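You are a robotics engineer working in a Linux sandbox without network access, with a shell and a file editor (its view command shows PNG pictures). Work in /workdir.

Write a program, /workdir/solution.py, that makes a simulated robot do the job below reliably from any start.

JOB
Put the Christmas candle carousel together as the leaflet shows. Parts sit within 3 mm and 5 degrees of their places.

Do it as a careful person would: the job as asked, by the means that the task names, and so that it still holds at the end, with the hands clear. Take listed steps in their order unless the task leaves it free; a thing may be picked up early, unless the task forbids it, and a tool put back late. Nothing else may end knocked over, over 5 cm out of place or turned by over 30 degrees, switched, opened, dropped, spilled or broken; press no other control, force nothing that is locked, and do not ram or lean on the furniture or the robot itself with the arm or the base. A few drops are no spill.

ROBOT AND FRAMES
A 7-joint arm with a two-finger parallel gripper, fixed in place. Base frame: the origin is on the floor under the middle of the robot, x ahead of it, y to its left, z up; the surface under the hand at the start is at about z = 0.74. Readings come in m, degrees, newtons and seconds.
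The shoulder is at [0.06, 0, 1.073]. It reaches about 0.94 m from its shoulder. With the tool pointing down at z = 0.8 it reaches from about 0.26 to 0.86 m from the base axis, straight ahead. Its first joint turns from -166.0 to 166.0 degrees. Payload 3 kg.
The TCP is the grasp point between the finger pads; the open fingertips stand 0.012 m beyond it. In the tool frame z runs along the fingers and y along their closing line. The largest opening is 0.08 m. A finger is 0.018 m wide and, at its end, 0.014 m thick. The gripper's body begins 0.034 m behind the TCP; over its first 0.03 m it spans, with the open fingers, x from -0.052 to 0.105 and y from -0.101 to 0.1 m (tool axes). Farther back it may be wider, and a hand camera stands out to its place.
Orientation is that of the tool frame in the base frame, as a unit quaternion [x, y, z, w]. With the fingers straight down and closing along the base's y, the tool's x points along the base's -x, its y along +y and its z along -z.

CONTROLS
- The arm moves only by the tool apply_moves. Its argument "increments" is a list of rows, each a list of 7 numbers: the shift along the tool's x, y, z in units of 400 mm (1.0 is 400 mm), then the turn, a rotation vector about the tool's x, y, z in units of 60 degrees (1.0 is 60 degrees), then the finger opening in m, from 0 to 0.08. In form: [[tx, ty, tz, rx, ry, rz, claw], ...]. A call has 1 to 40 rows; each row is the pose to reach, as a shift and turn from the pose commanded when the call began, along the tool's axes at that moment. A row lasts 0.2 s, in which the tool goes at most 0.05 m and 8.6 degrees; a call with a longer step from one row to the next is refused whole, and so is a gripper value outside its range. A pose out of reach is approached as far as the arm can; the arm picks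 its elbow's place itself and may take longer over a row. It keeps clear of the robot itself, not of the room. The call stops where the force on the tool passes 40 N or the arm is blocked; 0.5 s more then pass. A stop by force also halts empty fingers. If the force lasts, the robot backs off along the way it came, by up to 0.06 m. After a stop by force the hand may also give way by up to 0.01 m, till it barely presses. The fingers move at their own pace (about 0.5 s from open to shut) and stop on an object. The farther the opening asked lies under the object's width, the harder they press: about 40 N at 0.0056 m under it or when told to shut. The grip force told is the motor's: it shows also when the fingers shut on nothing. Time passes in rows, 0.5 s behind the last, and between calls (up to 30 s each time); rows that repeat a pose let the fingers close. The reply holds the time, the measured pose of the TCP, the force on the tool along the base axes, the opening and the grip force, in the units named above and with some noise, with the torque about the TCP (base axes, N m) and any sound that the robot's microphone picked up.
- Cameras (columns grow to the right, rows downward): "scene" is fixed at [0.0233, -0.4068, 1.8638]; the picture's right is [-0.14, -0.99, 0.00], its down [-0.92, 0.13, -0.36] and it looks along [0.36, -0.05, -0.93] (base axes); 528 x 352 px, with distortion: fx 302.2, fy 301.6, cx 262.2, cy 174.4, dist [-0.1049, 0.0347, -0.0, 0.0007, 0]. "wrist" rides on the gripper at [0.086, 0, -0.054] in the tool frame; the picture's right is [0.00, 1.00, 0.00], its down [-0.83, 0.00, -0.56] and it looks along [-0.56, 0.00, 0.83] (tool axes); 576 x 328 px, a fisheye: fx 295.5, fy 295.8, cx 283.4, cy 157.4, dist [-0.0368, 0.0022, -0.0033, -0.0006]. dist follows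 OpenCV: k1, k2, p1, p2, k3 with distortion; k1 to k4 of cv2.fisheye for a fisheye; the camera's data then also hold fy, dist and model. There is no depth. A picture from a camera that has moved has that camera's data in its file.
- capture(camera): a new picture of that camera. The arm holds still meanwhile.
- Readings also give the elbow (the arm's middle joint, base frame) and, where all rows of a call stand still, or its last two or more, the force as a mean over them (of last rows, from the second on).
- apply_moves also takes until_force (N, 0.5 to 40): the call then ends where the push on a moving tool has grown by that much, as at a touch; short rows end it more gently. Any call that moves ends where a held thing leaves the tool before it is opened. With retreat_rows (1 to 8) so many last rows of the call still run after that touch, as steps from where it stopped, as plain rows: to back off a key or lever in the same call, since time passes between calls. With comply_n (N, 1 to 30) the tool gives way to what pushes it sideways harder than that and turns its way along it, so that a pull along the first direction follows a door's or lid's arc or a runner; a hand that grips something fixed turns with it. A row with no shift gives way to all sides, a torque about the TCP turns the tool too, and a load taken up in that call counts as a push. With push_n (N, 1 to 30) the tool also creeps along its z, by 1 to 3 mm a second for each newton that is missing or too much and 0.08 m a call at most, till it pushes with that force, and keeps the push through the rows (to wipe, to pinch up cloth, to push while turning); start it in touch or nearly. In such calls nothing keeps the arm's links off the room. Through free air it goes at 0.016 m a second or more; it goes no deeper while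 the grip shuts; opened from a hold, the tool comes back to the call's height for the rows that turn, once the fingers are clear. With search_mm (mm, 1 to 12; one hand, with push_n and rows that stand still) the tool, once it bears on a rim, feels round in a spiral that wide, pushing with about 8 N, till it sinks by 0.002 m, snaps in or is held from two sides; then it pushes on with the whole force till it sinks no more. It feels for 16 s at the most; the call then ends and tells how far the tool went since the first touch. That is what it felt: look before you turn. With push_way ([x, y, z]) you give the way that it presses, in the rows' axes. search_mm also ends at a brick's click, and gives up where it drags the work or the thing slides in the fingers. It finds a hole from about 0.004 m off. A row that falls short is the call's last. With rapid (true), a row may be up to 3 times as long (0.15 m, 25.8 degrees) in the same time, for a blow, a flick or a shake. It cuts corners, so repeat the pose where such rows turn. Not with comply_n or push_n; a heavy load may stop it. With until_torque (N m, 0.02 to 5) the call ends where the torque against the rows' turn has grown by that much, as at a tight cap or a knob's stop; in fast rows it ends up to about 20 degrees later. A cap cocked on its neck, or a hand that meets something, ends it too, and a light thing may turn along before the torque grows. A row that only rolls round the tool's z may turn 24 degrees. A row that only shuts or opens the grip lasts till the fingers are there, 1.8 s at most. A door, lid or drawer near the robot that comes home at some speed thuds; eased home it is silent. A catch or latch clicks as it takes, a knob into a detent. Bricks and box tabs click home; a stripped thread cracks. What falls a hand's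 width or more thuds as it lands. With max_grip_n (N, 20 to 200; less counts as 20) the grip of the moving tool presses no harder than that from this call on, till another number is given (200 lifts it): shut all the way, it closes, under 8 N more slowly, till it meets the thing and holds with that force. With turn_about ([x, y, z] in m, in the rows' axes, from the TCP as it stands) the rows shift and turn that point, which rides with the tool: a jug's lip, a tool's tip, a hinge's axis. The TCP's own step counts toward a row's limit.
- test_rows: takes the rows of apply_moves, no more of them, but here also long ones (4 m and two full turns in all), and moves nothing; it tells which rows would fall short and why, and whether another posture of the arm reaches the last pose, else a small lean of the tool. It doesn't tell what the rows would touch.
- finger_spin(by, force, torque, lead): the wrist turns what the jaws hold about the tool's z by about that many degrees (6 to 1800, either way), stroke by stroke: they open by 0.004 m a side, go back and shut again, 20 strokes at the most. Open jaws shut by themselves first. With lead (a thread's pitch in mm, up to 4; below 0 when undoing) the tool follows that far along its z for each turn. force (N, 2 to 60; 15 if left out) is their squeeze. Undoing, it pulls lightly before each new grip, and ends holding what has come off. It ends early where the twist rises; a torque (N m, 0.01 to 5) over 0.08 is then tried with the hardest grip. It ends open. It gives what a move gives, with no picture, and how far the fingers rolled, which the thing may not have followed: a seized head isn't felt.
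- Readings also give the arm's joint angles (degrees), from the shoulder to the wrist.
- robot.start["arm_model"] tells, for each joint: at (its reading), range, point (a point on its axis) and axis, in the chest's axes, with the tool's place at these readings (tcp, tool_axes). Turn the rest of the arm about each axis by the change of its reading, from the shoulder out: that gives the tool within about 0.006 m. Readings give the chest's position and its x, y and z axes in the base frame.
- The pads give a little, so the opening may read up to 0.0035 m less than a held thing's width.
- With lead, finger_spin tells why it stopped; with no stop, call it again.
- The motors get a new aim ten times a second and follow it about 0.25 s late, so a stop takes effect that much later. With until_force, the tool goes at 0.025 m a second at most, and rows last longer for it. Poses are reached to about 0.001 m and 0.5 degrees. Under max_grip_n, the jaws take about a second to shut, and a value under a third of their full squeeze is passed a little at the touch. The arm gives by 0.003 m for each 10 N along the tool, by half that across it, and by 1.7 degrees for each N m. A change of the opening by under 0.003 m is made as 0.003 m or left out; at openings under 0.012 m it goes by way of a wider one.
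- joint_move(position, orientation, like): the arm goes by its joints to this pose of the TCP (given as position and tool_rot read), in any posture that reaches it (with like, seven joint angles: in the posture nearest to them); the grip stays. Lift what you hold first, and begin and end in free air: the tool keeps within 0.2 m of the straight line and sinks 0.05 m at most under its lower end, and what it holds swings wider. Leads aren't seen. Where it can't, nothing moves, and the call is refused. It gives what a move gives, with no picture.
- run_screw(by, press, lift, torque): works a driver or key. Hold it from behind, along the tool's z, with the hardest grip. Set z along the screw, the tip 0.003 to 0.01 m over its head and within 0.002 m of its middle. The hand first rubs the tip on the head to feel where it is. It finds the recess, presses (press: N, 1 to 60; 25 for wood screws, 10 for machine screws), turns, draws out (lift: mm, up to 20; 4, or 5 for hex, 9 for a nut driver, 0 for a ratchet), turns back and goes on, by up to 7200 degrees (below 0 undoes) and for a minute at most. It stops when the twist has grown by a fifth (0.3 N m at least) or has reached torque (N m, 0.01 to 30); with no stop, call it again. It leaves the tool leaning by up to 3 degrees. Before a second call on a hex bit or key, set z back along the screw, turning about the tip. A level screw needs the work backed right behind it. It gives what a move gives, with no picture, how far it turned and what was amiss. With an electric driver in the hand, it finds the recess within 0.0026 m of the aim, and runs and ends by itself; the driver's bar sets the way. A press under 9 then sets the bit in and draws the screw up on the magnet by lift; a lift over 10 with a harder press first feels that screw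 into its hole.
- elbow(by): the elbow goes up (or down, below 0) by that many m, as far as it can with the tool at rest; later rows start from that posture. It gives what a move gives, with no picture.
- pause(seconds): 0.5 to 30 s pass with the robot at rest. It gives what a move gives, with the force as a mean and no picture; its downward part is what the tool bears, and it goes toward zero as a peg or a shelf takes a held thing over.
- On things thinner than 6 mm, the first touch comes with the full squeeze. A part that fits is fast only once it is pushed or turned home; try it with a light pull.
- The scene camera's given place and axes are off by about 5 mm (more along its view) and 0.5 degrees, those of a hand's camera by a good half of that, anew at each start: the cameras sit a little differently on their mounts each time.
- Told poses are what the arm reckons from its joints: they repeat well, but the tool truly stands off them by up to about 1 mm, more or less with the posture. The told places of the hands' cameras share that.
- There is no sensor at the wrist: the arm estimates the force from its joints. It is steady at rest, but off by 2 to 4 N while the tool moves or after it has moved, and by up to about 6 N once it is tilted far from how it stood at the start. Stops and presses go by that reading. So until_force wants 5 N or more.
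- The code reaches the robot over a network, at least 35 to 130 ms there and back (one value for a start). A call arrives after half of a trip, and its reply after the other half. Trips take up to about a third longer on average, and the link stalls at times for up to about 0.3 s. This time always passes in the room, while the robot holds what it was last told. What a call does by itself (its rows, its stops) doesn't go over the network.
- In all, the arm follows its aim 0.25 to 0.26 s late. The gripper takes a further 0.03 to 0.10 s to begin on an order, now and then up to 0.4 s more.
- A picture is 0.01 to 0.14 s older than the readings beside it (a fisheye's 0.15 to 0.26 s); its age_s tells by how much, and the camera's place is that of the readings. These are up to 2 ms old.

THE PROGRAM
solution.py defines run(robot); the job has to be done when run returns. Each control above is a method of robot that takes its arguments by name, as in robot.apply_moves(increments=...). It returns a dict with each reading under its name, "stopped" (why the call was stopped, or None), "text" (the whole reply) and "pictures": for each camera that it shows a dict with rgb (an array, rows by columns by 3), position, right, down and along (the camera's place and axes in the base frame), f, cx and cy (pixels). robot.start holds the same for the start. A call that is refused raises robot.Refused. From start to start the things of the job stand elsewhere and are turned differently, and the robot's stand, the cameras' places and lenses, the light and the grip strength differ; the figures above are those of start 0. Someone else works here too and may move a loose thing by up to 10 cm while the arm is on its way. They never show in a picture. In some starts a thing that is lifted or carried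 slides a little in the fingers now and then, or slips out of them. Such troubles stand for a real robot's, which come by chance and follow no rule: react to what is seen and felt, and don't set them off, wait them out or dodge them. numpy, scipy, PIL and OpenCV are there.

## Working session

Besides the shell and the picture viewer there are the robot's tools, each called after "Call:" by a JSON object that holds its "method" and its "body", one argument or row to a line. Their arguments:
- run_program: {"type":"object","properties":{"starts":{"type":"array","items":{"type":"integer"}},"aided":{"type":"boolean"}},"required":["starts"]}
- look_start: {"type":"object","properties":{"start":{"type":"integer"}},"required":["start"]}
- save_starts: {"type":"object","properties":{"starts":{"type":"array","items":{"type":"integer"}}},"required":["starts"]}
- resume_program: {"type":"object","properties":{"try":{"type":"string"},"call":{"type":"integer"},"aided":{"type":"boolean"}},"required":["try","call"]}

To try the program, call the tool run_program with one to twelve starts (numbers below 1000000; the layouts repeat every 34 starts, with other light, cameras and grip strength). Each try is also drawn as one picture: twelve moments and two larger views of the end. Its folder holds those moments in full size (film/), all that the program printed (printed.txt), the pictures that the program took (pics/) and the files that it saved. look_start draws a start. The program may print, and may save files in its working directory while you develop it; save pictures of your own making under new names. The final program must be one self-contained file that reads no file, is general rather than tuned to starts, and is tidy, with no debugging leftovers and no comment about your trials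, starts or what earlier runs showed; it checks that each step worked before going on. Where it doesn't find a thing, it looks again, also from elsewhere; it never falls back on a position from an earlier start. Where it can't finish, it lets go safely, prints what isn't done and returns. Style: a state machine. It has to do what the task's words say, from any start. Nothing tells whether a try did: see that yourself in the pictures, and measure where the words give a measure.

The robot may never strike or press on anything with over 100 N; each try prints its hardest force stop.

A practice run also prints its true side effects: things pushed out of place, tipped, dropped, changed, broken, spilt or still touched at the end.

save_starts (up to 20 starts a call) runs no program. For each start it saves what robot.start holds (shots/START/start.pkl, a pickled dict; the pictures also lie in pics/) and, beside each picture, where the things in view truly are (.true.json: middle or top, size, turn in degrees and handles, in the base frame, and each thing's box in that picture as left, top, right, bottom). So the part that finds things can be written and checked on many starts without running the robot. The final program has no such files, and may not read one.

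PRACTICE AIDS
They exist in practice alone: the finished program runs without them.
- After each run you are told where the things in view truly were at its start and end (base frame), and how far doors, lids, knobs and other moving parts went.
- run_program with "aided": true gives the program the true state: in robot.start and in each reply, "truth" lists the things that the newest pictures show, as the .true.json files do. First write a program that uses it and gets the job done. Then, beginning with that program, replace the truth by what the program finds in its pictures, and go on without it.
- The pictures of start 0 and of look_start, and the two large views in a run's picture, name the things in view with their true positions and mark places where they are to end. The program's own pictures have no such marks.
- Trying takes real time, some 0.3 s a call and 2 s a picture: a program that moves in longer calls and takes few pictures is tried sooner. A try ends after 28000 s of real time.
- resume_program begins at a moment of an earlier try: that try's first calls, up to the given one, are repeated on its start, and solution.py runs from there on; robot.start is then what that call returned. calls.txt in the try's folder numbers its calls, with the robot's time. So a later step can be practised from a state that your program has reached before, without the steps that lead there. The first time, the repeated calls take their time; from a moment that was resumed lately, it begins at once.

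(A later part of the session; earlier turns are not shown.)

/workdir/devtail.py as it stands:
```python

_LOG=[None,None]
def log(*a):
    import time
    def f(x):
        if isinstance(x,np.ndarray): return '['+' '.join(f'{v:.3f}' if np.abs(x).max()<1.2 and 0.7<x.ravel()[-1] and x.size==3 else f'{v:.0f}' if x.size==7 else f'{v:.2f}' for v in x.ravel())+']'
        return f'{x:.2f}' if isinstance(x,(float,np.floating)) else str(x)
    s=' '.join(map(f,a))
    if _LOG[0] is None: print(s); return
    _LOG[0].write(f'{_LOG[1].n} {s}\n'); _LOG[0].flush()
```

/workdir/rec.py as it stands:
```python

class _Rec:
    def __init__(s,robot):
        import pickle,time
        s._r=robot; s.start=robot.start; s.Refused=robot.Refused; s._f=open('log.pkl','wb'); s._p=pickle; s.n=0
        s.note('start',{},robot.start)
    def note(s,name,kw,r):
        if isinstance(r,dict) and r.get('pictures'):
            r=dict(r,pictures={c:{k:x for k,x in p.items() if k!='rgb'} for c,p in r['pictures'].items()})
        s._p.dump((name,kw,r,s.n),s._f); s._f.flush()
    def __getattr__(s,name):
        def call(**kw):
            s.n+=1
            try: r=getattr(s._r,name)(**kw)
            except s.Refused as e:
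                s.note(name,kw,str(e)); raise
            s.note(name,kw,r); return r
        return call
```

```bash
cd /workdir && cat src/e_fit.py src/f_find.py
```

```text
# ---------------------------------------------------------------- fitting shapes to edges

BLUR = 0.4
Edges = namedtuple("Edges", "points normals outward pixels found")


def visible_edges(view, body, others):
    """Outline points of a body with one colour on one side and another on the other."""
    points, tangents = body.shape.outline(local(body.pose, view.eye))
    pixels = view.project(place(body.pose, points))
    along = view.project(place(body.pose, points + 1e-4 * tangents)) - pixels
    normals = unit(along)[:, ::-1] * (1, -1)
    depth = np.linalg.norm(place(body.pose, points) - view.eye, axis=1)
    index = np.flatnonzero(view.shows(pixels, 5) & (np.linalg.norm(along, axis=1) * depth > 3e-5 * view.focal[0]))
    ray = unit(place(body.pose, points[index]) - view.eye)
    step = view.rays(pixels[index] + normals[index]) - view.rays(pixels[index])

    def probe(bodies, offsets):
        found = cast(bodies, view.eye, unit(np.vstack([ray + offset * step for offset in offsets])))
        return (item.reshape(len(offsets), -1) for item in found)

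    hit, colour, _ = probe([body], (-0.03, 0.03))
    keep = (colour[0] != colour[1]) & (np.abs(hit.min(0) - depth[index]) < 2.5 * MM)
    index, ray, step = index[keep], ray[keep], step[keep]
    hit, colour, _ = probe({body, *others, *view.hand}, (-1.8, -0.03, 0.03, 1.8))
    colour[(colour == GREEN) & (inset(view.table, view.on_level(pixels[index], TABLE)) < 0.01)] = OTHER
    keep = (colour[0] == colour[1]) & (colour[1] != colour[2]) & (colour[2] == colour[3]) & (colour.max(0) != HAND)
    keep &= hit[1:3].min(0) > depth[index] - 2.5 * MM
    index, behind = index[keep], hit[1:3, keep] > depth[index[keep]] + 2.5 * MM
    return points[index], normals[index], 1.0 * behind[1] - behind[0], pixels[index], colour[1, keep], colour[2, keep]


def match_edges(view, body, others, reach):
    """Looks up to `reach` pixels across each expected edge for the change between its two colours."""
    points, normals, outward, pixels, before, after = visible_edges(view, body, others)
    if not len(points):
        return Edges(points, normals, outward, pixels, np.zeros(0))
    offsets = np.arange(-int(2 * reach) - 6, int(2 * reach) + 7) * 0.5
    line = pixels[:, None] + offsets[:, None] * normals[:, None]
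    side = 0.7 * normals[:, None, ::-1] * (1, -1)
    profile = (view.sample(line - side) + view.sample(line + side)) / 2
    first, second = (profile[:, :-10] + profile[:, 2:-8]) / 2, (profile[:, 8:-2] + profile[:, 10:]) / 2
    slope = profile[:, 6:-4] + profile[:, 7:-3] - profile[:, 4:-6] - profile[:, 3:-7]
    offsets, rows = offsets[5:-5], np.arange(len(points))
    suits = 1.0
    for rgb, own, across in ((first, before[:, None], after[:, None]), (second, after[:, None], before[:, None])):
        suits = suits * np.where(own == OTHER, 1 - 0.8 * view.likeness(rgb, across), view.likeness(rgb, own))
    strength = np.linalg.norm(slope, axis=-1)
    peak = (strength[:, 1:-1] >= strength[:, :-2]) & (strength[:, 1:-1] >= strength[:, 2:])
    score = (np.sqrt(strength) * suits * np.exp(-0.5 * (offsets / reach) ** 2))[:, 1:-1] * peak
    best = score.argmax(1) + 1
    left, top, right = (strength[rows, best + k] for k in (-1, 0, 1))
    offset = offsets[best] + np.clip(0.25 * (right - left) / (2 * top - left - right + 1e-6), -0.3, 0.3)
    found = np.clip(2.5 * suits[rows, best] - 0.25, 0, 1) * np.clip(top / 30 - 0.2, 0, 1) * peak[rows, best - 1]
    return Edges(points, normals, outward, pixels + offset[:, None] * normals, found)


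def edge_terms(view, body, edges):
    """Pixel errors across the edges, and their slopes for a twist of the body's anchor and of the camera."""
    seen = local(view.camera, place(body.pose, edges.points))
    pixels = view.lens(seen)
    error = np.sum((pixels - edges.pixels) * edges.normals, 1)
    slope = np.stack([np.sum((view.lens(seen + 1e-5 * axis) - pixels) * edges.normals, 1) for axis in (X, Y, Z)], 1) / 1e-5
    own = slope @ view.camera[:3, :3].T @ (body.pose @ body.anchor)[:3, :3]
    return error, np.hstack([own, np.cross(local(body.anchor, edges.points), own), -slope, -np.cross(seen, slope)])


def views_of(body, views, count=5):
    """The nearest views that have the body in them."""
    points = place(body.pose, body.shape.points[::23])
    near = [view for view in views if view.shows(view.project(points)).mean() > 0.35]
    return sorted(near, key=lambda view: np.linalg.norm(view.eye - body.centre))[:count]


def fit(views, bodies, others, reaches, mount_slack=FIRM, lead=0):
    """Moves the bodies, and the camera on its mount, till the edges meet those in the pictures. Gives the camera's move.

    The search begins `lead` slacks away from the expected poses."""
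    starts, cameras = [body.pose for body in bodies], [view.camera for view in views]
    slacks = np.array([body.slack for body in bodies] + [mount_slack]) * SLACK_UNITS
    stiffness, twists = slacks.ravel() ** -2, lead * slacks

    def apply():
        for body, start, vector in zip(bodies, starts, twists):
            body.pose = body.nudged(start, twist(vector))
        for view, camera in zip(views, cameras):
            view.camera = camera @ twist(twists[-1])

    apply()
    for reach in reaches:
        matches = [(number, view, match_edges(view, body, others, reach))
                   for number, body in enumerate(bodies) for view in views_of(body, views)]
        for scale in (0.5, 0.25, 0.15):
            normal, pull = np.diag(stiffness), stiffness * twists.ravel()
            for number, view, edges in matches:
                error, slopes = edge_terms(view, bodies[number], edges)
                weight = edges.found / (1 + (error / (scale * reach + 0.1)) ** 2) * 25 / (1 + len(error) / 80)
                block = np.r_[6 * number:6 * number + 6, -6:0]
                # Blur makes a whole outline look wider or narrower; that share of the error moves nothing.
                swell = weight * edges.outward
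                weighted = slopes.T * weight - np.outer(slopes.T @ swell, swell) / (swell @ edges.outward + BLUR ** -2)
                normal[np.ix_(block, block)] += weighted @ slopes
                pull[block] += weighted @ error
            twists -= np.linalg.solve(normal, pull).reshape(-1, 6)
            apply()
    return twist(twists[-1])


def evidence(views, body, others):
    """How many of the body's edge points the pictures show where they should be, and how many they should show."""
    met, expected = 0.0, 0
    for view in views_of(body, views):
        edges = match_edges(view, body, others, 2.5)
        error, _ = edge_terms(view, body, edges)
        met, expected = met + np.sum(edges.found * np.exp(-0.5 * error ** 2)), expected + len(error)
    return met, expected


def agreement(views, body, others):
    met, expected = evidence(views, body, others)
    return met / (expected + 6)


def refit(views, body, others, enough=0.75, tries=8):
    """Fits a body from its expected pose and, till the agreement is enough, from poses round it. Gives the best agreement."""
    expected, random = body.pose, np.random.default_rng(0)
    best, quality = expected, -1.0
    for attempt in range(tries):
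        body.pose = expected
        fit(views, [body], others, (12, 6, 3, 2) if attempt else (6, 3, 2), lead=1.2 * random.normal(size=6) * (attempt > 1))
        result = agreement(views, body, others)
        if result > quality + 0.02:
            best, quality = body.pose, result
        if attempt and quality > enough:
            break
    body.pose = best
    return quality


# ---------------------------------------------------------------- finding things

LEVEL, TUMBLED = (5, 5, 0.6, 0.1, 0.1, 8), (4, 4, 4, 10, 10, 8)

# Roll and pitch in degrees, and mm above the table, of the ways in which things come to rest.
RESTS = {
    "post": [(0, 0, 6), (0, 0, 0)],
    "candle": [(0, 0, 6), (0, 0, 0)],
    "vane": [(-38, 9, 0), (0, 4, 9), (88, -12, 0), (-88, -10, 0), (160, 5, 0), (-25, -5, 8)],
}


def resting(shape, roll, pitch, height):
    axes = turn(Y, pitch) @ turn(X, roll)
    return pose((0, 0, TABLE + height * MM - (shape.points @ axes[2]).min()), axes)


def spread_out(points, count):
    """Indices of some points that lie far apart, beginning with the first."""
    chosen, gaps = [0], np.full(len(points), np.inf)
    while len(chosen) < min(count, len(points)):
        gaps = np.minimum(gaps, np.linalg.norm(points - points[chosen[-1]], axis=1))
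        chosen.append(gaps.argmax())
    return chosen


@functools.cache
def probes(shape):
    """Points inside a shape with their colours, and points just outside it."""
    if shape is SHAPES["leaflet"]:
        rim = [(0, 0), (0, -1), (0, 1)] + [(0, y) for y in np.linspace(-0.9, 0.9, 12)] + list(itertools.product(np.linspace(0.02, 0.1, 6), (-1, 1)))
        inner, outer = (np.array([(up + gap) * turn(Y, -60)[:, 0] + y * (0.211 - gap) * Y for up, y in rim]) for gap in (0.008, -0.012))
        return inner, np.full(len(rim), WHITE), outer
    margin = 4 * MM + shape.radius / 40
    points = np.random.default_rng(0).uniform(shape.low - 2 * margin, shape.high + 2 * margin, (60000, 3))
    gaps, colours = shape.distance(points)
    inner = np.flatnonzero((gaps < -0.15 * margin) & (colours < HOLE))
    inner = inner[np.argsort(np.linalg.norm(points[inner] - points[inner].mean(0), axis=1) + 5 * gaps[inner])]
    chosen = list(inner[spread_out(points[inner], 36)])
    for colour in set(colours[inner]) - {colours[inner[0]]}:
        rare = inner[colours[inner] == colour]
        chosen += list(rare[spread_out(points[rare], 6)])
    outer = points[(gaps > margin) & (gaps < 1.4 * margin)]
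    return points[chosen], colours[chosen], outer[spread_out(outer, 36)]


def table_top(views):
    """Corners of the part of the table cloth that the views show."""
    spots = np.insert(pixel_grid((-1.5, -1.5), (1.495, 1.495), 0.01), 2, TABLE, 1)
    green = np.any([view.labels[view.cells(view.project(spots))] == GREEN for view in views], 0)
    green = cv2.morphologyEx(green.reshape(300, 300).astype(np.uint8), cv2.MORPH_OPEN, np.ones((5, 5), np.uint8))
    _, patches = cv2.connectedComponents(cv2.dilate(green, np.ones((15, 15), np.uint8)))
    largest = np.bincount(patches.ravel(), green.ravel()).argmax()
    return cv2.boxPoints(cv2.minAreaRect(spots[((patches == largest) & (green > 0)).ravel(), :2].astype(np.float32)))


def inset(corners, points):
    """How far points lie within a rectangle, seen from above."""
    inward = unit(np.roll(corners, -1, 0) - corners)
    return (np.asarray(points)[..., :2] @ inward.T - np.sum(corners * inward, 1)).min(-1)


class Search:
    """Finds things in a set of views by the colours that the things already known leave unexplained."""

    def __init__(self, views, known, table):
        self.views, self.known, self.table = views, [], table
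        self.labels = [view.labels.copy() for view in views]
        self.random = np.random.default_rng(0)
        for view, labels in zip(views, self.labels):
            pixels = pixel_grid((0, 0), view.size, 1)
            beyond = view.cells(pixels[inset(table, view.on_level(pixels, TABLE)) < 0.015])
            labels[beyond] = np.where(labels[beyond] == GREEN, GREEN, HAND)
        for body in known:
            self.explain(body)

    def explain(self, body):
        self.known.append(body)
        for view, labels in zip(self.views, self.labels):
            pixels, colours = view.cover(body, most=1e9)
            cells = view.cells(pixels)
            labels[cells] = np.where(labels[cells] == colours, OTHER, labels[cells])

    def _seen(self, poses, points):
        world = points @ poses[:, :3, :3].transpose(0, 2, 1) + poses[:, None, :3, 3]
        return np.array([labels[view.cells(view.project(world))] for view, labels in zip(self.views, self.labels)])

    def _inside(self, poses, points, colours):
        seen = self._seen(poses, points)
        votes = np.where((seen == colours) & (seen != OTHER), 1, np.where(seen == GREEN, -1.0, 0.2 * (seen != HAND)))
        return (votes.sum(0) / np.maximum((seen != HAND).sum(0), 1)).mean(1)

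    def _score(self, shape, poses):
        points, colours, outer = probes(shape)
        seen = self._seen(poses, outer)
        clear = np.where(seen == GREEN, 1, 0.7 * ((seen != colours[0]) & (seen != HAND))).max(0).mean(1)
        return self._inside(poses, points, colours) + 0.7 * clear

    def _guesses(self, shape, rest, period):
        """Poses of one rest, at all places and turns, whose inner points show the right colours."""
        points, colours, _ = probes(shape)
        span = np.linalg.norm(((shape.points - points[0]) @ rest[:3, :3].T)[:, :2], axis=1).max()
        step = 2.5 * MM + span / 35
        first = place(rest, points[0])
        spots = np.insert(pixel_grid(self.table.min(0), self.table.max(0), step), 2, first[2], 1)
        spots = spots[inset(self.table, spots) > 0]
        seen = self._seen(np.eye(4)[None], spots)[:, 0]
        spots = spots[((seen == colours[0]).sum(0) > 0) & ((seen == GREEN).sum(0) < 0.26 * (seen != HAND).sum(0))]
        for body in self.known:
            spots = spots[body.shape.distance(local(body.pose, spots))[0] > 0]
        count, found = 1 + int(np.radians(period) * span / (1.4 * step)), []
        for yaw in np.arange(count) * period / count:
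            poses = np.tile(turned_about(rest, first, turn(Z, yaw)), (len(spots), 1, 1))
            poses[:, :3, 3] += spots - first
            for used, least in ((slice(1, 3), -0.1), (slice(3, 7), 0.1), (slice(0, 16), 0.36)):
                poses = poses[self._inside(poses, points[used], colours[used]) > least]
            found.append(poses)
        return np.concatenate(found)

    def _sharpen(self, body):
        """Climbs to the best colour score near the body's pose, then fits its edges. Gives the agreement."""
        for scale in (1, 0.8, 0.6, 0.4):
            twists = self.random.normal(size=(150, 6)) * body.slack * SLACK_UNITS * scale
            twists[:, 3:] *= min(1, 0.06 / body.shape.radius)
            moves = np.tile(np.eye(4), (len(twists), 1, 1))
            moves[:, :3, 3], moves[:, :3, :3] = twists[:, :3], spin(twists[:, 3:])
            scores = self._score(body.shape, body.nudged(body.pose, moves))
            body.pose = body.nudged(body.pose, twist(twists[np.argsort(-scores)[:8]].mean(0)))
        fit(self.views, [body], self.known, (5, 3, 2))
        return agreement(self.views, body, self.known)

    def find(self, name, count):
        """Up to `count` things of one kind that are not known yet."""
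        shape, rests = SHAPES[name], RESTS.get(name, [(0, 0, 0)])
        guesses = [self._guesses(shape, resting(shape, *rest), 360 if any(rest[:2]) else PERIODS.get(name, 0)) for rest in rests]
        poses, ways = np.concatenate(guesses), np.repeat(range(len(rests)), [len(guess) for guess in guesses])
        centres = poses[:, :3, :3] @ shape.centre + poses[:, :3, 3]
        scores = np.concatenate([self._score(shape, part) for part in np.array_split(poses, 1 + len(poses) // 2000)])
        found, misses = [], 0
        while len(found) < count and misses < 4 and scores.max(initial=0) > 0.8:
            gaps, top = np.linalg.norm(centres - centres[scores.argmax()], axis=1), scores.max()
            rivals = np.flatnonzero((gaps < 0.02) & (scores > top - 0.3))
            rivals = rivals[np.argsort(-scores[rivals])]
            quality, best = 0.45, None
            notes = []
            for index in rivals[np.sort(np.unique(ways[rivals], return_index=True)[1])]:
                body = Body(name, shape, poses[index], TUMBLED if any(rests[ways[index]][:2]) else LEVEL)
                result = self._sharpen(body)
                notes.append(round(float(result), 2))
                if result > quality:
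                    quality, best = result, body
                if quality > 0.8:
                    break
            scores[gaps < 0.012] = 0
            if best is None:
                log('   miss', name, body.centre, top, notes)
                misses += 1
            else:
                best.note = (len(poses), round(float(top), 2), notes)
                found.append(best)
                self.explain(best)
                stale = (gaps < 2 * shape.radius) & (scores > 0.8)
                scores[stale] = self._score(shape, poses[stale])
        return found


PERIODS = {"leaflet": 360, "base": 90, "vane rack": 360, "post rack": 360, "turntable": 120, "hub": 60, "cross": 90, "vane": 360}
COUNTS = {"post": 4, "candle": 4, "singer": 2, "vane": 6}
```

```bash
cd /workdir && cat src/g_arm.py src/h_plan.py
```

```text
# ---------------------------------------------------------------- the arm

class Trouble(Exception):
    """A step did not work out."""


def hand_axes(azimuth, lean=0.0):
    """Fingers down, camera looking toward the azimuth; a positive lean swings the fingers that way."""
    return turn(Z, azimuth) @ turn(Y, -lean) @ np.diag([-1.0, 1.0, -1.0])


class Kinematics:
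    """Forward and inverse kinematics for many postures at once; angles in degrees."""

    def __init__(self, start):
        model, chest = start["arm_model"], np.array(start["chest position"])
        self.zero = np.array(model["at"], float)
        self.low, self.high = np.array(model["range"], float).T
        self.points, self.axes = np.array(model["point"]) + chest, unit(model["axis"])
        self.tool = pose(start["position"], Rotation.from_quat(start["tool_rot"]).as_matrix())
        self.shoulder = self.points[0]

    def forward(self, joints):
        """Tool poses, and a point and the direction of each joint's axis."""
        angles = np.radians(np.atleast_2d(joints) - self.zero)
        frames = np.tile(np.eye(4), (len(angles), 1, 1))
        step, points, axes = frames.copy(), [], []
        for point, axis, a in zip(self.points, self.axes, angles.T[:, :, None, None]):
            points.append(frames[:, :3, :3] @ point + frames[:, :3, 3])
            axes.append(frames[:, :3, :3] @ axis)
            skew = np.cross(np.eye(3), axis)
            step[:, :3, :3] = np.eye(3) + np.sin(a) * skew + (1 - np.cos(a)) * (skew @ skew)
            step[:, :3, 3] = point - step[:, :3, :3] @ point
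            frames = frames @ step
        return frames @ self.tool, np.stack(points, 1), np.stack(axes, 1)

    def strain(self, joints):
        """Per joint: how awkward a posture is."""
        near_limit = np.maximum(0, 1 - np.minimum(joints - self.low, self.high - joints) / (20, 20, 20, 14, 20, 25, 25))
        result = 3 * near_limit ** 2 + (joints / (1e3, 1e3, 70, 1e3, 130, 1e3, 1e3)) ** 2
        result[..., 3] += 3 * np.maximum(0, 1 - (joints[..., 3] - 27) / 25) ** 2
        result[..., 5] += 0.5 * np.exp(-(joints[..., 5] / 15) ** 2)
        return result

    def solve(self, goals, joints, rounds=36):
        """Postures near the given ones that reach the goals, and their strain (infinite where none does)."""
        goals, joints = np.array(goals), np.array(joints, float)
        for count in range(rounds):
            tools, points, axes = self.forward(joints)
            twists = Rotation.from_matrix(goals[:, :3, :3] @ tools[:, :3, :3].transpose(0, 2, 1)).as_rotvec()
            error = np.hstack([goals[:, :3, 3] - tools[:, :3, 3], 0.3 * twists])
            slopes = np.concatenate([np.cross(axes, tools[:, None, :3, 3] - points), 0.3 * axes], 2)
            ease = np.clip(2 * (self.strain(joints - 0.5) - self.strain(joints + 0.5)), -0.1, 0.1) * (count < rounds - 6)
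            wanted = error - np.einsum("njk,nj->nk", slopes, ease)
            square = slopes.transpose(0, 2, 1) @ slopes + 2e-4 * np.eye(6)
            step = ease + (slopes @ np.linalg.solve(square, wanted[:, :, None]))[:, :, 0]
            step *= np.minimum(1, 0.4 / (np.abs(step).max(1, keepdims=True) + 1e-9))
            joints = np.clip(joints + np.degrees(step), self.low + (3, 3, 3, 25, 3, 4, 4), self.high - 4)
        return joints, np.where(np.linalg.norm(error, axis=1) < 0.5 * MM, self.strain(joints).sum(1), np.inf)

    def postures(self, goals):
        """The easiest posture for each goal, and its strain."""
        goals = np.array(goals)
        bearing, seeds = heading((goals[:, :3, 3] - self.shoulder).T), []
        roll = wrap(bearing - heading(goals[:, :3, 1].T) + 135) - 45
        for side in (0, -1, 1):
            seed = np.tile([25.0 * side, 25, -35 * side, 110, 20 * side, 50, 0], (len(goals), 1))
            seed[:, 0] += bearing
            seed[:, 6] = np.clip(roll, self.low[6] + 10, self.high[6] - 10)
            seeds.append(seed)
        joints, strain = self.solve(np.tile(goals, (3, 1, 1)), np.vstack(seeds))
        best = strain.reshape(3, -1).argmin(0) * len(goals) + np.arange(len(goals))
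        return joints[best], strain[best]


class Arm:
    """Moves the tool to poses in the base frame and keeps the newest readings."""

    def __init__(self, robot):
        self.robot = robot
        self.kinematics = Kinematics(robot.start)
        self.claw = 0.08
        self._read(robot.start)
        self.aim = self.tool

    def _read(self, reply):
        self.tool = pose(reply["position"], Rotation.from_quat(reply["tool_rot"]).as_matrix())
        self.joints = np.array(reply["joint angles"], float)
        self.force = np.array(reply.get("mean force", reply["contact_force"]), float)
        self.opening = reply["width"]
        self.text = reply["text"]
        self.short = "out of reach" in self.text
        self.stopped = reply["stopped"]
        if self.stopped or self.short:
            self.aim = self.tool

    def _rows(self, goals, **options):
        steps = [inverse(self.aim) @ goal for goal in goals]
        rows = [[*map(float, step[:3, 3] / 0.4), *map(float, np.degrees(spin_of(step)) / 60), float(self.claw)]
                for step in steps]
        reply = self.robot.apply_moves(increments=rows, **options)
        self.aim = goals[-1]
        self._read(reply)

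    def glide(self, *goals, step=0.04, degrees=7.5, rest=0, **options):
        """Goes through the goals in straight lines; tells whether it got to the last."""
        path = [self.aim]
        for goal in goals:
            start = path[-1]
            distance, bend = apart(start, goal)
            count = max(1, int(np.ceil(max(distance / step, bend / degrees))))
            path += [between(start, goal, (k + 1) / count) for k in range(count)]
        path = path[1:] + path[-1:] * rest
        for first in range(0, len(path), 40):
            self._rows(path[first:first + 40], **options)
            if self.stopped or self.short:
                return False
        return True

    def move(self, *goals, **options):
        """Like glide, through what should be free air."""
        if any(apart(self.aim, goal) > (1e-6, 0) for goal in goals) and not self.glide(*goals, **options):
            raise Trouble(self.stopped or "the pose is out of reach")

    def jump(self, goal, joints):
        """Goes by the joints, a long way in stages."""
        stages = np.linspace(self.joints, joints, 2 + int(np.abs((joints - self.joints) / (50, 60, 60, 80, 120, 90, 200)).max()))[1:]
        for tool, like in zip([*self.kinematics.forward(stages)[0][:-1], goal], stages):
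            reply = self.robot.joint_move(position=tool[:3, 3].tolist(), like=like.tolist(),
                                          orientation=Rotation.from_matrix(tool[:3, :3]).as_quat().tolist())
            self.aim = tool
            self._read(reply)
            if self.stopped:
                raise Trouble(self.stopped)

    def rest(self):
        self._read(self.robot.pause(seconds=0.5))

    def fingers(self, opening, rest=1):
        self.claw = min(0.08, opening)
        self.glide(self.aim, rest=rest)


# ---------------------------------------------------------------- planning

# One step of the leaflet: parts, what takes them, their seats on it, how deep they go on, and the turns that a seat allows.
Step = namedtuple("Step", "names carrier seats depth period")
STEPS = (
    Step(("turntable",), "base", ring(0, 1, 15, 22), 52.2 * MM, 30),
    Step(("singer", "snowman"), "turntable", ring(30, 3, 0, 6), 9.4 * MM, 15),
    Step(("post",), "base", ring(62, 4, 0, 18), 15.6 * MM, 15),
    Step(("cross",), "base", ring(0, 1, 0, 123.2), 13.8 * MM, 90),
    Step(("candle",), "base", ring(83, 4, 45, 20.2), 12.6 * MM, 15),
    Step(("hub",), "turntable", ring(0, 1, 30, 133.7), 15.3 * MM, 60),
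    Step(("vane",), "hub", ring(17.5, 6, 0, 23), 16.1 * MM, 360),
)

# The tool's pose in the part's frame before and after the fingers shut, the part's width there, and a price.
Grip = namedtuple("Grip", "before after width cost")
Plan = namedtuple("Plan", "part grip pick_joints seat goal goal_joints")
PLAY = 10 * MM


def grips(spot, width, cost, azimuths=range(0, 360, 15), leans=(0, 15, -15, 30, -30, 45), frames=(np.eye(4),), rolls=(0,)):
    """Grips at a spot (mm) in each frame; `rolls` are angles about its x axis that the shutting fingers put right."""
    result = []
    for frame, azimuth, lean, roll in itertools.product(frames, azimuths, leans, rolls):
        tool = pose(turn(Z, azimuth) @ spot * MM, hand_axes(azimuth, lean))
        result.append(Grip(frame @ pose(axes=turn(X, roll)) @ tool, frame @ tool, width * MM, cost + (lean / 35) ** 2 + (roll / 16) ** 2))
    return result


BLOCK = pose((24 * MM, 0, 6.8 * MM))
GRIPS = {
    "turntable": grips((0, 0, 122), 16, 0),
    "singer": grips((0, 0, 44), 15, 0, leans=(0, 20, 35, 40, 45)),
    "snowman": grips((0, 0, 38), 17.6, 0, leans=(0, 20, 35, 40, 45)),
    "post": grips((0, 0, 97), 17.6, 0),
    "cross": grips((0, 0, 14), 13, 0, (0,), (0,), ring(38, 4)) + grips((0, 0, 16), 13, 1.5, (0, 180), (0, 15, -15), ring(38, 4)),
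    "candle": grips((0, 0, 55), 13.6, 0),
    "hub": grips((0, 0, 17), 53.8, 0),
    "vane": [grip for height, azimuth in itertools.product((7, 9), (0, 180))
             for grip in grips((0, 0, height), 11.6, (height - 7) / 4 + azimuth / 120, (azimuth,), (0, 10, -10, 22, -22, 35), (BLOCK,),
                               (0, 7, -7, 14, -14, 19, 25, 30))],
}


def skin(xs, ys, zs, spacing):
    """Points on the faces of a box; sizes in mm."""
    grid = np.stack(np.meshgrid(*(np.linspace(a, b, 2 + int(abs(b - a) / spacing)) for a, b in (xs, ys, zs))), -1)
    outer = np.ones(grid.shape[:3], bool)
    outer[1:-1, 1:-1, 1:-1] = False
    return grid[outer] * MM


FINGER_POINTS = np.vstack([skin((-9, 9), (0, 14), (-10, 12), 6), skin((-10, 10), (6, 20), (-20, -14), 7), skin((-10, 10), (10, 27), (-34, -25), 7)])
HAND_POINTS = np.vstack([skin((-21, 21), (-101, 101), (-60, -34), 9), skin((-31, 31), (-102, 102), (-100, -68), 12),
                         skin((-52, -20), (-16, 16), (-82, -46), 9), skin((72, 106), (-15, 15), (-90, -53), 9),
                         skin((30, 72), (-15, 15), (-100, -78), 12), skin((-44, 44), (-90, 44), (-210, -106), 22)])
BALL_POINTS = unit(skin((-1, 1), (-1, 1), (-1, 1), 1.5))


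class Relief:
    """The heights of all that stands on the table, grown sideways by each of several margins."""

    CELL, MARGINS, COSTS = 2 * MM, np.array([2, 4, 8, 20]) * MM, np.array([np.inf, 3.0, 1.0, 0.25, 0.0])

    def __init__(self, bodies, table):
        self.corner = table.min(0) - 0.05
        heights = np.full(((table.max(0) + 0.05 - self.corner) / self.CELL).astype(int), TABLE, np.float32)
        self.maps = [heights]
        for body in bodies:
            points = place(body.pose, body.shape.points)
            low, high = np.transpose(self.cells(np.array([points.min(0), points.max(0)])))
            cells, eye = pixel_grid(low, high + 1, 1), body.centre + 100 * Z
            rays = unit(np.insert(self.corner + cells * self.CELL, 2, TABLE, 1) - eye)
            heights[tuple(cells.T)] = np.maximum(heights[tuple(cells.T)], eye[2] + rays[:, 2] * cast([body], eye, rays)[0])
        self.maps = [cv2.dilate(heights, cv2.getStructuringElement(cv2.MORPH_ELLIPSE, (2 * round(margin / self.CELL) + 1,) * 2))
                     for margin in self.MARGINS]

    def cells(self, points):
        cells = np.clip((points[..., :2] - self.corner) / self.CELL + 0.5, 0, np.array(self.maps[0].shape) - 1).astype(int)
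        return cells[..., 0], cells[..., 1]

    def cost(self, points, headroom=1.0):
        """The price of each set of points for coming near things; `headroom` is the share of a margin needed above them."""
        cells = self.cells(points)
        return self.COSTS[sum((points[..., 2] - heights[cells]).min(-1) > max(MM, headroom * margin)
                              for heights, margin in zip(self.maps, self.MARGINS))]

    def arm_cost(self, kinematics, joints):
        _, points, axes = kinematics.forward(joints)
        elbow, wrist, last = points[:, 3], points[:, 5], points[:, 6] - 0.1 * axes[:, 6]
        centres = [last, wrist + 0.065 * axes[:, 5], wrist - 0.065 * axes[:, 5]] + [wrist + share * (elbow - wrist) for share in (0, 0.2, 0.4, 0.7)]
        return self.cost((np.stack(centres, 1)[:, :, None] + 0.07 * BALL_POINTS).reshape(len(joints), -1, 3))


def placed(tools, points):
    return points @ tools[:, :3, :3].transpose(0, 2, 1) + tools[:, None, :3, 3]


def finger_points(openings):
    finger = FINGER_POINTS + np.reshape(openings, (-1, 1, 1)) / 2 * Y
    return np.concatenate([finger, finger * (1, -1, 1)], 1)


def way_out(tool):
    """The upward direction in the plane of the finger pads."""
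    return unit(Z - tool[2, 1] * tool[:3, 1])


def rate(kinematics, relief, tools, openings):
    """The price and the posture for each tool pose."""
    _, first, back = np.unique(np.round(tools.reshape(-1, 16) + 0.1234567, 4), axis=0, return_index=True, return_inverse=True)
    tools, openings = tools[first], openings[first]
    costs, joints = np.full(len(tools), np.inf), np.zeros((len(tools), 7))
    for part in np.array_split(np.flatnonzero(tools[:, 2, 2] < -0.3), 1 + len(tools) // 300):
        costs[part] = (relief.cost(placed(tools[part], finger_points(openings[part])), 0)
                       + relief.cost(placed(tools[part], HAND_POINTS), 0.5))
    free = np.flatnonzero(np.isfinite(costs))
    if len(free):
        joints[free], strain = kinematics.postures(tools[free])
        costs[free] += strain + relief.arm_cost(kinematics, joints[free])
    return costs[back], joints[back]


def best_plan(kinematics, bodies, table, parts, goals):
    """The cheapest way to bring one of the parts to one of the goals, each a seat, a pose and a price."""
    best, least, outcomes = None, np.inf, {}
    for part in parts:
        relief, choices = Relief([body for body in bodies if body is not part], table), GRIPS[part.name]
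        before, after, widths, prices = map(np.array, zip(*choices))
        if part.name not in outcomes:
            tools = np.concatenate([goal @ after for _, goal, _ in goals])
            outcomes[part.name] = rate(kinematics, relief, tools, np.tile(widths + PLAY, len(goals)))
        goal_costs, goal_joints = outcomes[part.name]
        pick_costs, pick_joints = rate(kinematics, relief, part.pose @ before, widths + PLAY)
        costs = goal_costs.reshape(len(goals), -1) + pick_costs + prices + np.array([[price] for *_, price in goals])
        if costs.min() < least:
            (goal, grip), least = np.unravel_index(costs.argmin(), costs.shape), costs.min()
            best = Plan(part, choices[grip], pick_joints[grip], *goals[goal][:2], goal_joints[costs.argmin()])
    return best, least


def figure_cost(kinematics, bodies, table, turntable):
    """The price of setting the figures on a turntable that stands like this."""
    relief = Relief([*bodies, Body("turntable", SHAPES["turntable"], turntable)], table)
    _, after, widths, prices = map(np.array, zip(*GRIPS["snowman"]))
    return sum(min(20, np.min(prices + rate(kinematics, relief, turntable @ seat @ after, widths + PLAY)[0])) for seat in STEPS[1].seats)


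def raised(kinematics, tool, height):
    """The pose above a tool pose, drawn in where the arm would not reach it."""
    rise = max(0, height - tool[2, 3])
    wrist = tool[:3, 3] + rise * Z - 0.207 * tool[:3, 2] - kinematics.shoulder
    excess = max(0, np.linalg.norm(wrist) - 0.75) * (height > 1.0 and rise > 0)
    return shifted(tool, rise * Z - 1.1 * excess * unit(wrist * (1, 1, 0)))


def route(kinematics, relief, ends, postures, load):
    """Poses above both ends, and their postures, between which the joints swing clear of everything."""
    points = np.vstack([HAND_POINTS, finger_points(0.08)[0], finger_points(0.02)[0], load])
    for height in np.arange(TABLE + 0.12, TABLE + 0.5, 0.06):
        tops = [raised(kinematics, end, height) for end in ends]
        joints, strain = kinematics.solve(tops, postures)
        path = np.linspace(*joints, 50)
        sweep = placed(kinematics.forward(path)[0], points)
        if np.isfinite(strain).all() and not relief.cost(sweep, 2).any() and np.isfinite(relief.arm_cost(kinematics, path)).all():
            return tops, joints
    raise Trouble("the arm finds no clear way")
```

```bash
cd /workdir && cat src/i_job.py build.py devrun.py
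```

```text
# ---------------------------------------------------------------- the job

class Job:
    """A state machine: each state is a method that returns the next one."""

    def __init__(self, robot):
        self.robot, self.arm = robot, Arm(robot)
        self.kinematics = self.arm.kinematics
        self.mount = inverse(self.arm.tool) @ View.told(robot.start["pictures"]["wrist"])
        self.calibrated = False
        self.table, self.bodies = None, []
        self.seated = {}
        self.step = self.plan = self.held = None
        self.troubles = 0

    def run(self, state):
        while state:
            try:
                state = state()
            except (Trouble, self.robot.Refused) as trouble:
                print(f"{state.__name__}: {trouble}")
                state = self.recover

    # ---- helpers

    def named(self, *names):
        return [body for body in self.bodies if body.name in names]

    def look(self):
        self.arm.rest()
        picture = self.robot.capture(camera="wrist")["pictures"]["wrist"]
        return View(picture, self.arm.tool @ self.mount, self.arm.tool, self.arm.opening, 1.5 if self.calibrated else 4, self.table)

    def overlook(self, point, yaw=0):
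        """A view of a point on the table from high above."""
        shoulder = self.kinematics.shoulder
        bearing, distance = heading(point[:2] - shoulder[:2]), np.linalg.norm(point[:2] - shoulder[:2])
        for limit in (0.56, 0.5, 0.44):
            radius = np.clip(distance, 0.44, limit) if yaw else np.clip(distance - 0.12, 0.33, limit)
            axes = hand_axes(bearing + yaw, -20 if yaw else np.clip(np.degrees(np.arctan2(distance - radius, 0.39)) - 29, -22, 15))
            eye = shoulder * (1, 1, 0) + radius * toward(bearing) + (TABLE + 0.39) * Z
            tool = pose(eye - axes @ self.mount[:3, 3], axes)
            joints, strain = self.kinematics.postures([tool])
            if np.isfinite(strain[0]):
                break
        self.arm.move(raised(self.kinematics, self.arm.aim, TABLE + 0.33))
        self.arm.jump(tool, joints[0])
        return self.look()

    def travel(self, goal, joints):
        part = self.plan.part
        load = np.zeros((0, 3)) if self.held is None else place(self.held, part.shape.points[::5])
        relief = Relief([body for body in self.bodies if self.held is None or body is not part], self.table)
        tops, postures = route(self.kinematics, relief, [self.arm.aim, goal], [self.arm.joints, joints], load)
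        self.arm.move(tops[0])
        self.arm.jump(tops[1], postures[1])
        self.arm.move(goal)

    def carry_along(self, carrier, before):
        for (step, _), body in self.seated.items():
            if STEPS[step].carrier == carrier.name:
                old, body.pose = body.pose, carrier.pose @ inverse(before) @ body.pose
                self.carry_along(body, old)

    def locate(self, views, body, slack, reaches=(8, 4, 2)):
        """Fits a body that should be near its known pose; gives the agreement."""
        before = body.pose
        body.expect(before, slack)
        fit(views, [body], self.bodies, reaches)
        self.carry_along(body, before)
        result = agreement(views, body, self.bodies)
        log("locate", body.name, (body.centre - place(before, body.shape.centre)) / MM, np.degrees(spin_of(body.pose @ inverse(before))), result)
        return result

    def measure_hold(self, view):
        part = self.plan.part
        part.expect(view.tool @ self.held, (1.5, 1.5, 1, 2, 2, 2), view.tool)
        fit([view], [part], self.bodies, (10, 5, 3, 2))
        held = inverse(view.tool) @ part.pose
        result = agreement([view], part, self.bodies)
        log("hold", (held @ inverse(self.held))[:3, 3] / MM, np.degrees(spin_of(held @ inverse(self.held))), result, 'foot', (held - self.held)[:3, 3] / MM)
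        self.held = held

    def target(self):
        """The tool's pose with the held part in its seat."""
        return self.named(self.step.carrier)[0].pose @ self.plan.goal @ inverse(self.held)

    # ---- states

    def survey(self):
        views = []
        if self.table is None:
            scene = View(self.robot.start["pictures"]["scene"])
            middle = table_top([scene]).mean(0) - self.kinematics.shoulder[:2]
            views.append(self.overlook(self.kinematics.shoulder[:2] + 0.48 * unit(middle)))
            self.table = table_top([scene] + views)
        middle = self.table.mean(0)
        along = unit(max(np.diff(self.table, axis=0), key=np.linalg.norm))
        back = along[::-1] * (1, -1) * np.sign(along[::-1] * (1, -1) @ middle)
        front = middle + back * ((self.table - middle) @ back).min()
        left = back[::-1] * (-1, 1)
        for side, depth, yaw in ((0.3, 0.14, 0), (0.42, 0.38, 0), (0.14, 0.38, 0), (-0.14, 0.38, 0), (-0.42, 0.38, 0),
                                 (-0.3, 0.14, 0), (-0.1, 0.22, -85), (0.1, 0.22, 85)):
            views.append(self.overlook(front + side * left + depth * back, yaw))
        self.table = table_top(views)
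        for view in views:
            view.table = self.table
        for _ in range(2):
            search = Search(views, [], self.table)
            for name in SHAPES:
                search.find(name, COUNTS.get(name, 1))
            self.bodies = search.known
            self.mount = self.mount @ fit(views, self.named("base", *GRIPS), self.bodies, (5, 3, 2), (4, 4, 4, 0.5, 0.5, 0.5))
        self.calibrated = True
        log("survey", len(self.bodies), self.mount[:3, 3] / MM, min(agreement(views, b, self.bodies) for b in self.bodies))
        return self.choose

    def choose(self):
        for number, self.step in enumerate(STEPS):
            seats = [(number, seat) for seat in range(len(self.step.seats)) if (number, seat) not in self.seated]
            if number in (1, 2, 3, 4): continue #dev
            if seats:
                break
        else:
            return None
        carrier = self.named(self.step.carrier)[0]
        parts = [body for body in self.named(*self.step.names) if body not in self.seated.values()]
        goals = [(seat, carrier.pose @ self.step.seats[seat[1]] @ frame, 0) for seat in seats for frame in ring(0, 360 // self.step.period)]
        if "turntable" in self.step.names:
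            prices = [figure_cost(self.kinematics, self.named("base", "leaflet"), self.table, goal) for _, goal, _ in goals[:4]]
            goals = [(seat, goal, price) for (seat, goal, _), price in zip(goals, itertools.cycle(prices))]
            log("prices", np.array(prices))
        plan, cost = best_plan(self.kinematics, self.bodies, self.table, parts, goals)
        if plan is None:
            print("no plan", self.step.names)
            return None
        self.plan = plan._replace(goal=inverse(carrier.pose) @ plan.goal)
        log("PLAN", plan.part.name, plan.part.centre, cost, plan.grip.after[:3, 3] / MM, 'lean', np.degrees(np.arcsin(-plan.grip.after[2, 0])), 'roll', apart(plan.grip.before, plan.grip.after)[1], plan.pick_joints.round(), plan.goal_joints.round())
        return self.pick

    def pick(self):
        part, grip = self.plan.part, self.plan.grip
        tool = part.pose @ grip.before
        self.arm.fingers(grip.width + PLAY)
        self.travel(shifted(tool, 0.06 * way_out(tool)), self.plan.pick_joints)
        views = [self.look()]
        slack = (3, 3, 1.5, 4, 3, 3) if part.name == "vane" else (3, 3, 1, 0.3, 0.3, 4)
        if self.locate(views, part, slack) < 0.5:
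            raise Trouble(f"the {part.name} is not where it was")
        if not self.arm.glide(part.pose @ grip.before, step=0.01, until_force=10):
            raise Trouble("the hand met something")
        views.append(self.look())
        if self.locate(views, part, slack, (5, 3, 2)) < 0.5:
            raise Trouble(f"the {part.name} is not where it was")
        self.arm.fingers(0, 4)
        offset = inverse(self.arm.tool) @ part.pose @ grip.before
        log("grasp", self.arm.opening / MM, offset[:3, 3] / MM, np.degrees(spin_of(offset)), self.arm.force)
        self.held = pose(offset[:3, 3] * (1, 0, 1), spin(spin_of(offset) * Y)) @ inverse(grip.after)
        self.arm.glide(shifted(self.arm.aim, 0.03 * Z), step=0.01)
        log("lift", self.arm.opening / MM, self.arm.force, self.arm.stopped)
        return self.insert

    def insert(self):
        step, part, carrier = self.step, self.plan.part, self.named(self.step.carrier)[0]
        self.travel(shifted(self.target(), (step.depth + 0.045) * Z), self.plan.goal_joints)
        views = []
        for height in (0.007, 0.0025):
            views.append(self.look())
            self.measure_hold(views[-1])
            if self.locate(views, carrier, (3, 3, 1, 0.2, 0.2, 4)) < 0.4:
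                raise Trouble(f"the {carrier.name} is not where it was")
            goal = shifted(self.target(), (step.depth + height) * Z)
            self.arm.move(shifted(goal, (self.arm.aim[2, 3] - goal[2, 3]) * Z), goal, step=0.01, rest=1)
            log("miss", (self.arm.tool - goal)[:3, 3] / MM, self.arm.force)
        def where(tag):
            log(tag, (self.arm.tool - self.target())[:3, 3] / MM, self.arm.force, self.arm.stopped, [l for l in self.arm.text.split('\n') if 'sound' in l.lower() or 'heard' in l.lower()])
            return (self.arm.tool - self.target())[2, 3]
        self.arm.glide(shifted(self.target(), -0.003 * Z), step=0.002, until_force=7)
        h = where("down")
        if h > step.depth - 0.003:
            self.arm.glide(self.arm.aim, rest=5, push_n=12, search_mm=2)
            h = where("search")
        if h > 0.0015:
            self.arm.glide(shifted(self.arm.aim, -(h + 0.005) * Z), step=0.002, until_force=15)
            where("press")
        self.measure_hold(self.look())
        where("held")
        self.arm.fingers(self.plan.grip.width + PLAY, 3)
        self.held = None
        self.arm.move(shifted(self.arm.aim, 0.05 * Z), step=0.02)
        seat = part.pose = carrier.pose @ self.plan.goal
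        view = self.look()
        self.locate([view], part, (2, 2, 2, 2, 2, 4))
        self.locate([view], carrier, (3, 3, 1, 0.2, 0.2, 4))
        log("seated", local(carrier.pose @ self.plan.goal, part.position) / MM, np.degrees(spin_of(inverse(carrier.pose @ self.plan.goal) @ part.pose)))
        self.seated[self.plan.seat] = part
        return self.choose

    def recover(self):
        self.troubles += 1
        if self.troubles > 3 or self.held is not None:
            return None
        part = self.plan.part
        self.arm.move(shifted(self.arm.aim, 0.05 * way_out(self.arm.aim)))
        views = [self.overlook(part.centre + side * np.cross(Z, unit(part.centre * (1, 1, 0)))) for side in (-0.12, 0.12)]
        self.bodies.remove(part)
        self.bodies += Search(views, self.bodies, self.table).find(part.name, 1)
        return self.choose


def run(robot):
    job = Job(robot)
    job.run(job.survey)
"""python3 build.py [final | resume-state-file]"""
import sys,glob,re
src=''.join(open(f).read() for f in sorted(glob.glob('/workdir/src/[a-y]_*.py')))
arg=sys.argv[1] if len(sys.argv)>1 else None
if arg=='final':
    src=''.join(l for l in src.splitlines(True) if not re.match(r'\s*log\(',l) and '#dev' not in l)
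else:
    states=re.findall(r'    def (\w+)\(self\)',src[src.index('    # ---- states'):])
    src+=open('/workdir/rec.py').read()+open('/workdir/devtail.py').read()+f'RESUME={("/workdir/"+arg) if arg else None!r}\nSTATES={states!r}\n'+open('/workdir/devrun.py').read()
open('/workdir/solution.py','w').write(src); compile(src,'s','exec'); print(len(src.splitlines()),'lines')

def run(robot):
    import pickle,time,os,traceback,builtins
    global print
    r=_Rec(robot); _LOG[:]=open('notes.txt','w'),r; t0=time.time()
    def print(*a): builtins.print(*a); log('PRINT',*a)
    os.makedirs('states',exist_ok=True)
    if RESUME:
        saved=pickle.load(open(RESUME,'rb')); r.start=dict(robot.start,pictures=saved['pictures'],arm_model=saved['arm_model'])
    job=Job(r); first='survey'
    def pack():
        d={k:v for k,v in job.__dict__.items() if k not in ('robot','arm','kinematics','bodies','seated','plan','step') and not callable(v)}
        idx=lambda b: job.bodies.index(b) if b in job.bodies else None
        return dict(d=d,bodies=[(b.name,b.pose) for b in job.bodies],seated={k:idx(b) for k,b in job.seated.items()},kin=job.kinematics.__dict__,aim=job.arm.aim,claw=job.arm.claw,
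                    step=None if job.step is None else [s.names for s in STEPS].index(job.step.names),plan=None if job.plan is None else (idx(job.plan.part),tuple(job.plan.grip))+tuple(job.plan[2:]),
                    pictures={c:{k:x for k,x in p.items() if k!='rgb'} for c,p in r.start['pictures'].items()},arm_model=r.start['arm_model'])
    if RESUME:
        job.__dict__.update(saved['d']); job.bodies=[Body(n,SHAPES[n],p) for n,p in saved['bodies']]; job.seated={k:job.bodies[i] for k,i in saved['seated'].items()}
        job.kinematics.__dict__.update(saved['kin']); job.arm.aim=saved['aim']; job.arm.claw=saved['claw']; first=RESUME.split('/')[-1].split('_',1)[1][:-4]
        if saved['step'] is not None: job.step=STEPS[saved['step']]
        p=saved['plan']
        if p is not None and p[0] is not None: job.plan=Plan(job.bodies[p[0]],Grip(*p[1]),*p[2:])
    def wrapped(name):
        inner=getattr(job,name)
        def state():
            pickle.dump(pack(),open(f'states/{r.n:04d}_{name}.pkl','wb'))
            if os.path.exists('/workdir/STOP'): return None
            return inner()
        state.__name__=name
        return state
    for name in STATES: setattr(job,name,wrapped(name))
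    try: job.run(getattr(job,first))
    except Exception: print(traceback.format_exc()[-900:])
    print('seated',len(job.seated),'real',round(time.time()-t0),'cpu',round(time.process_time()))
```

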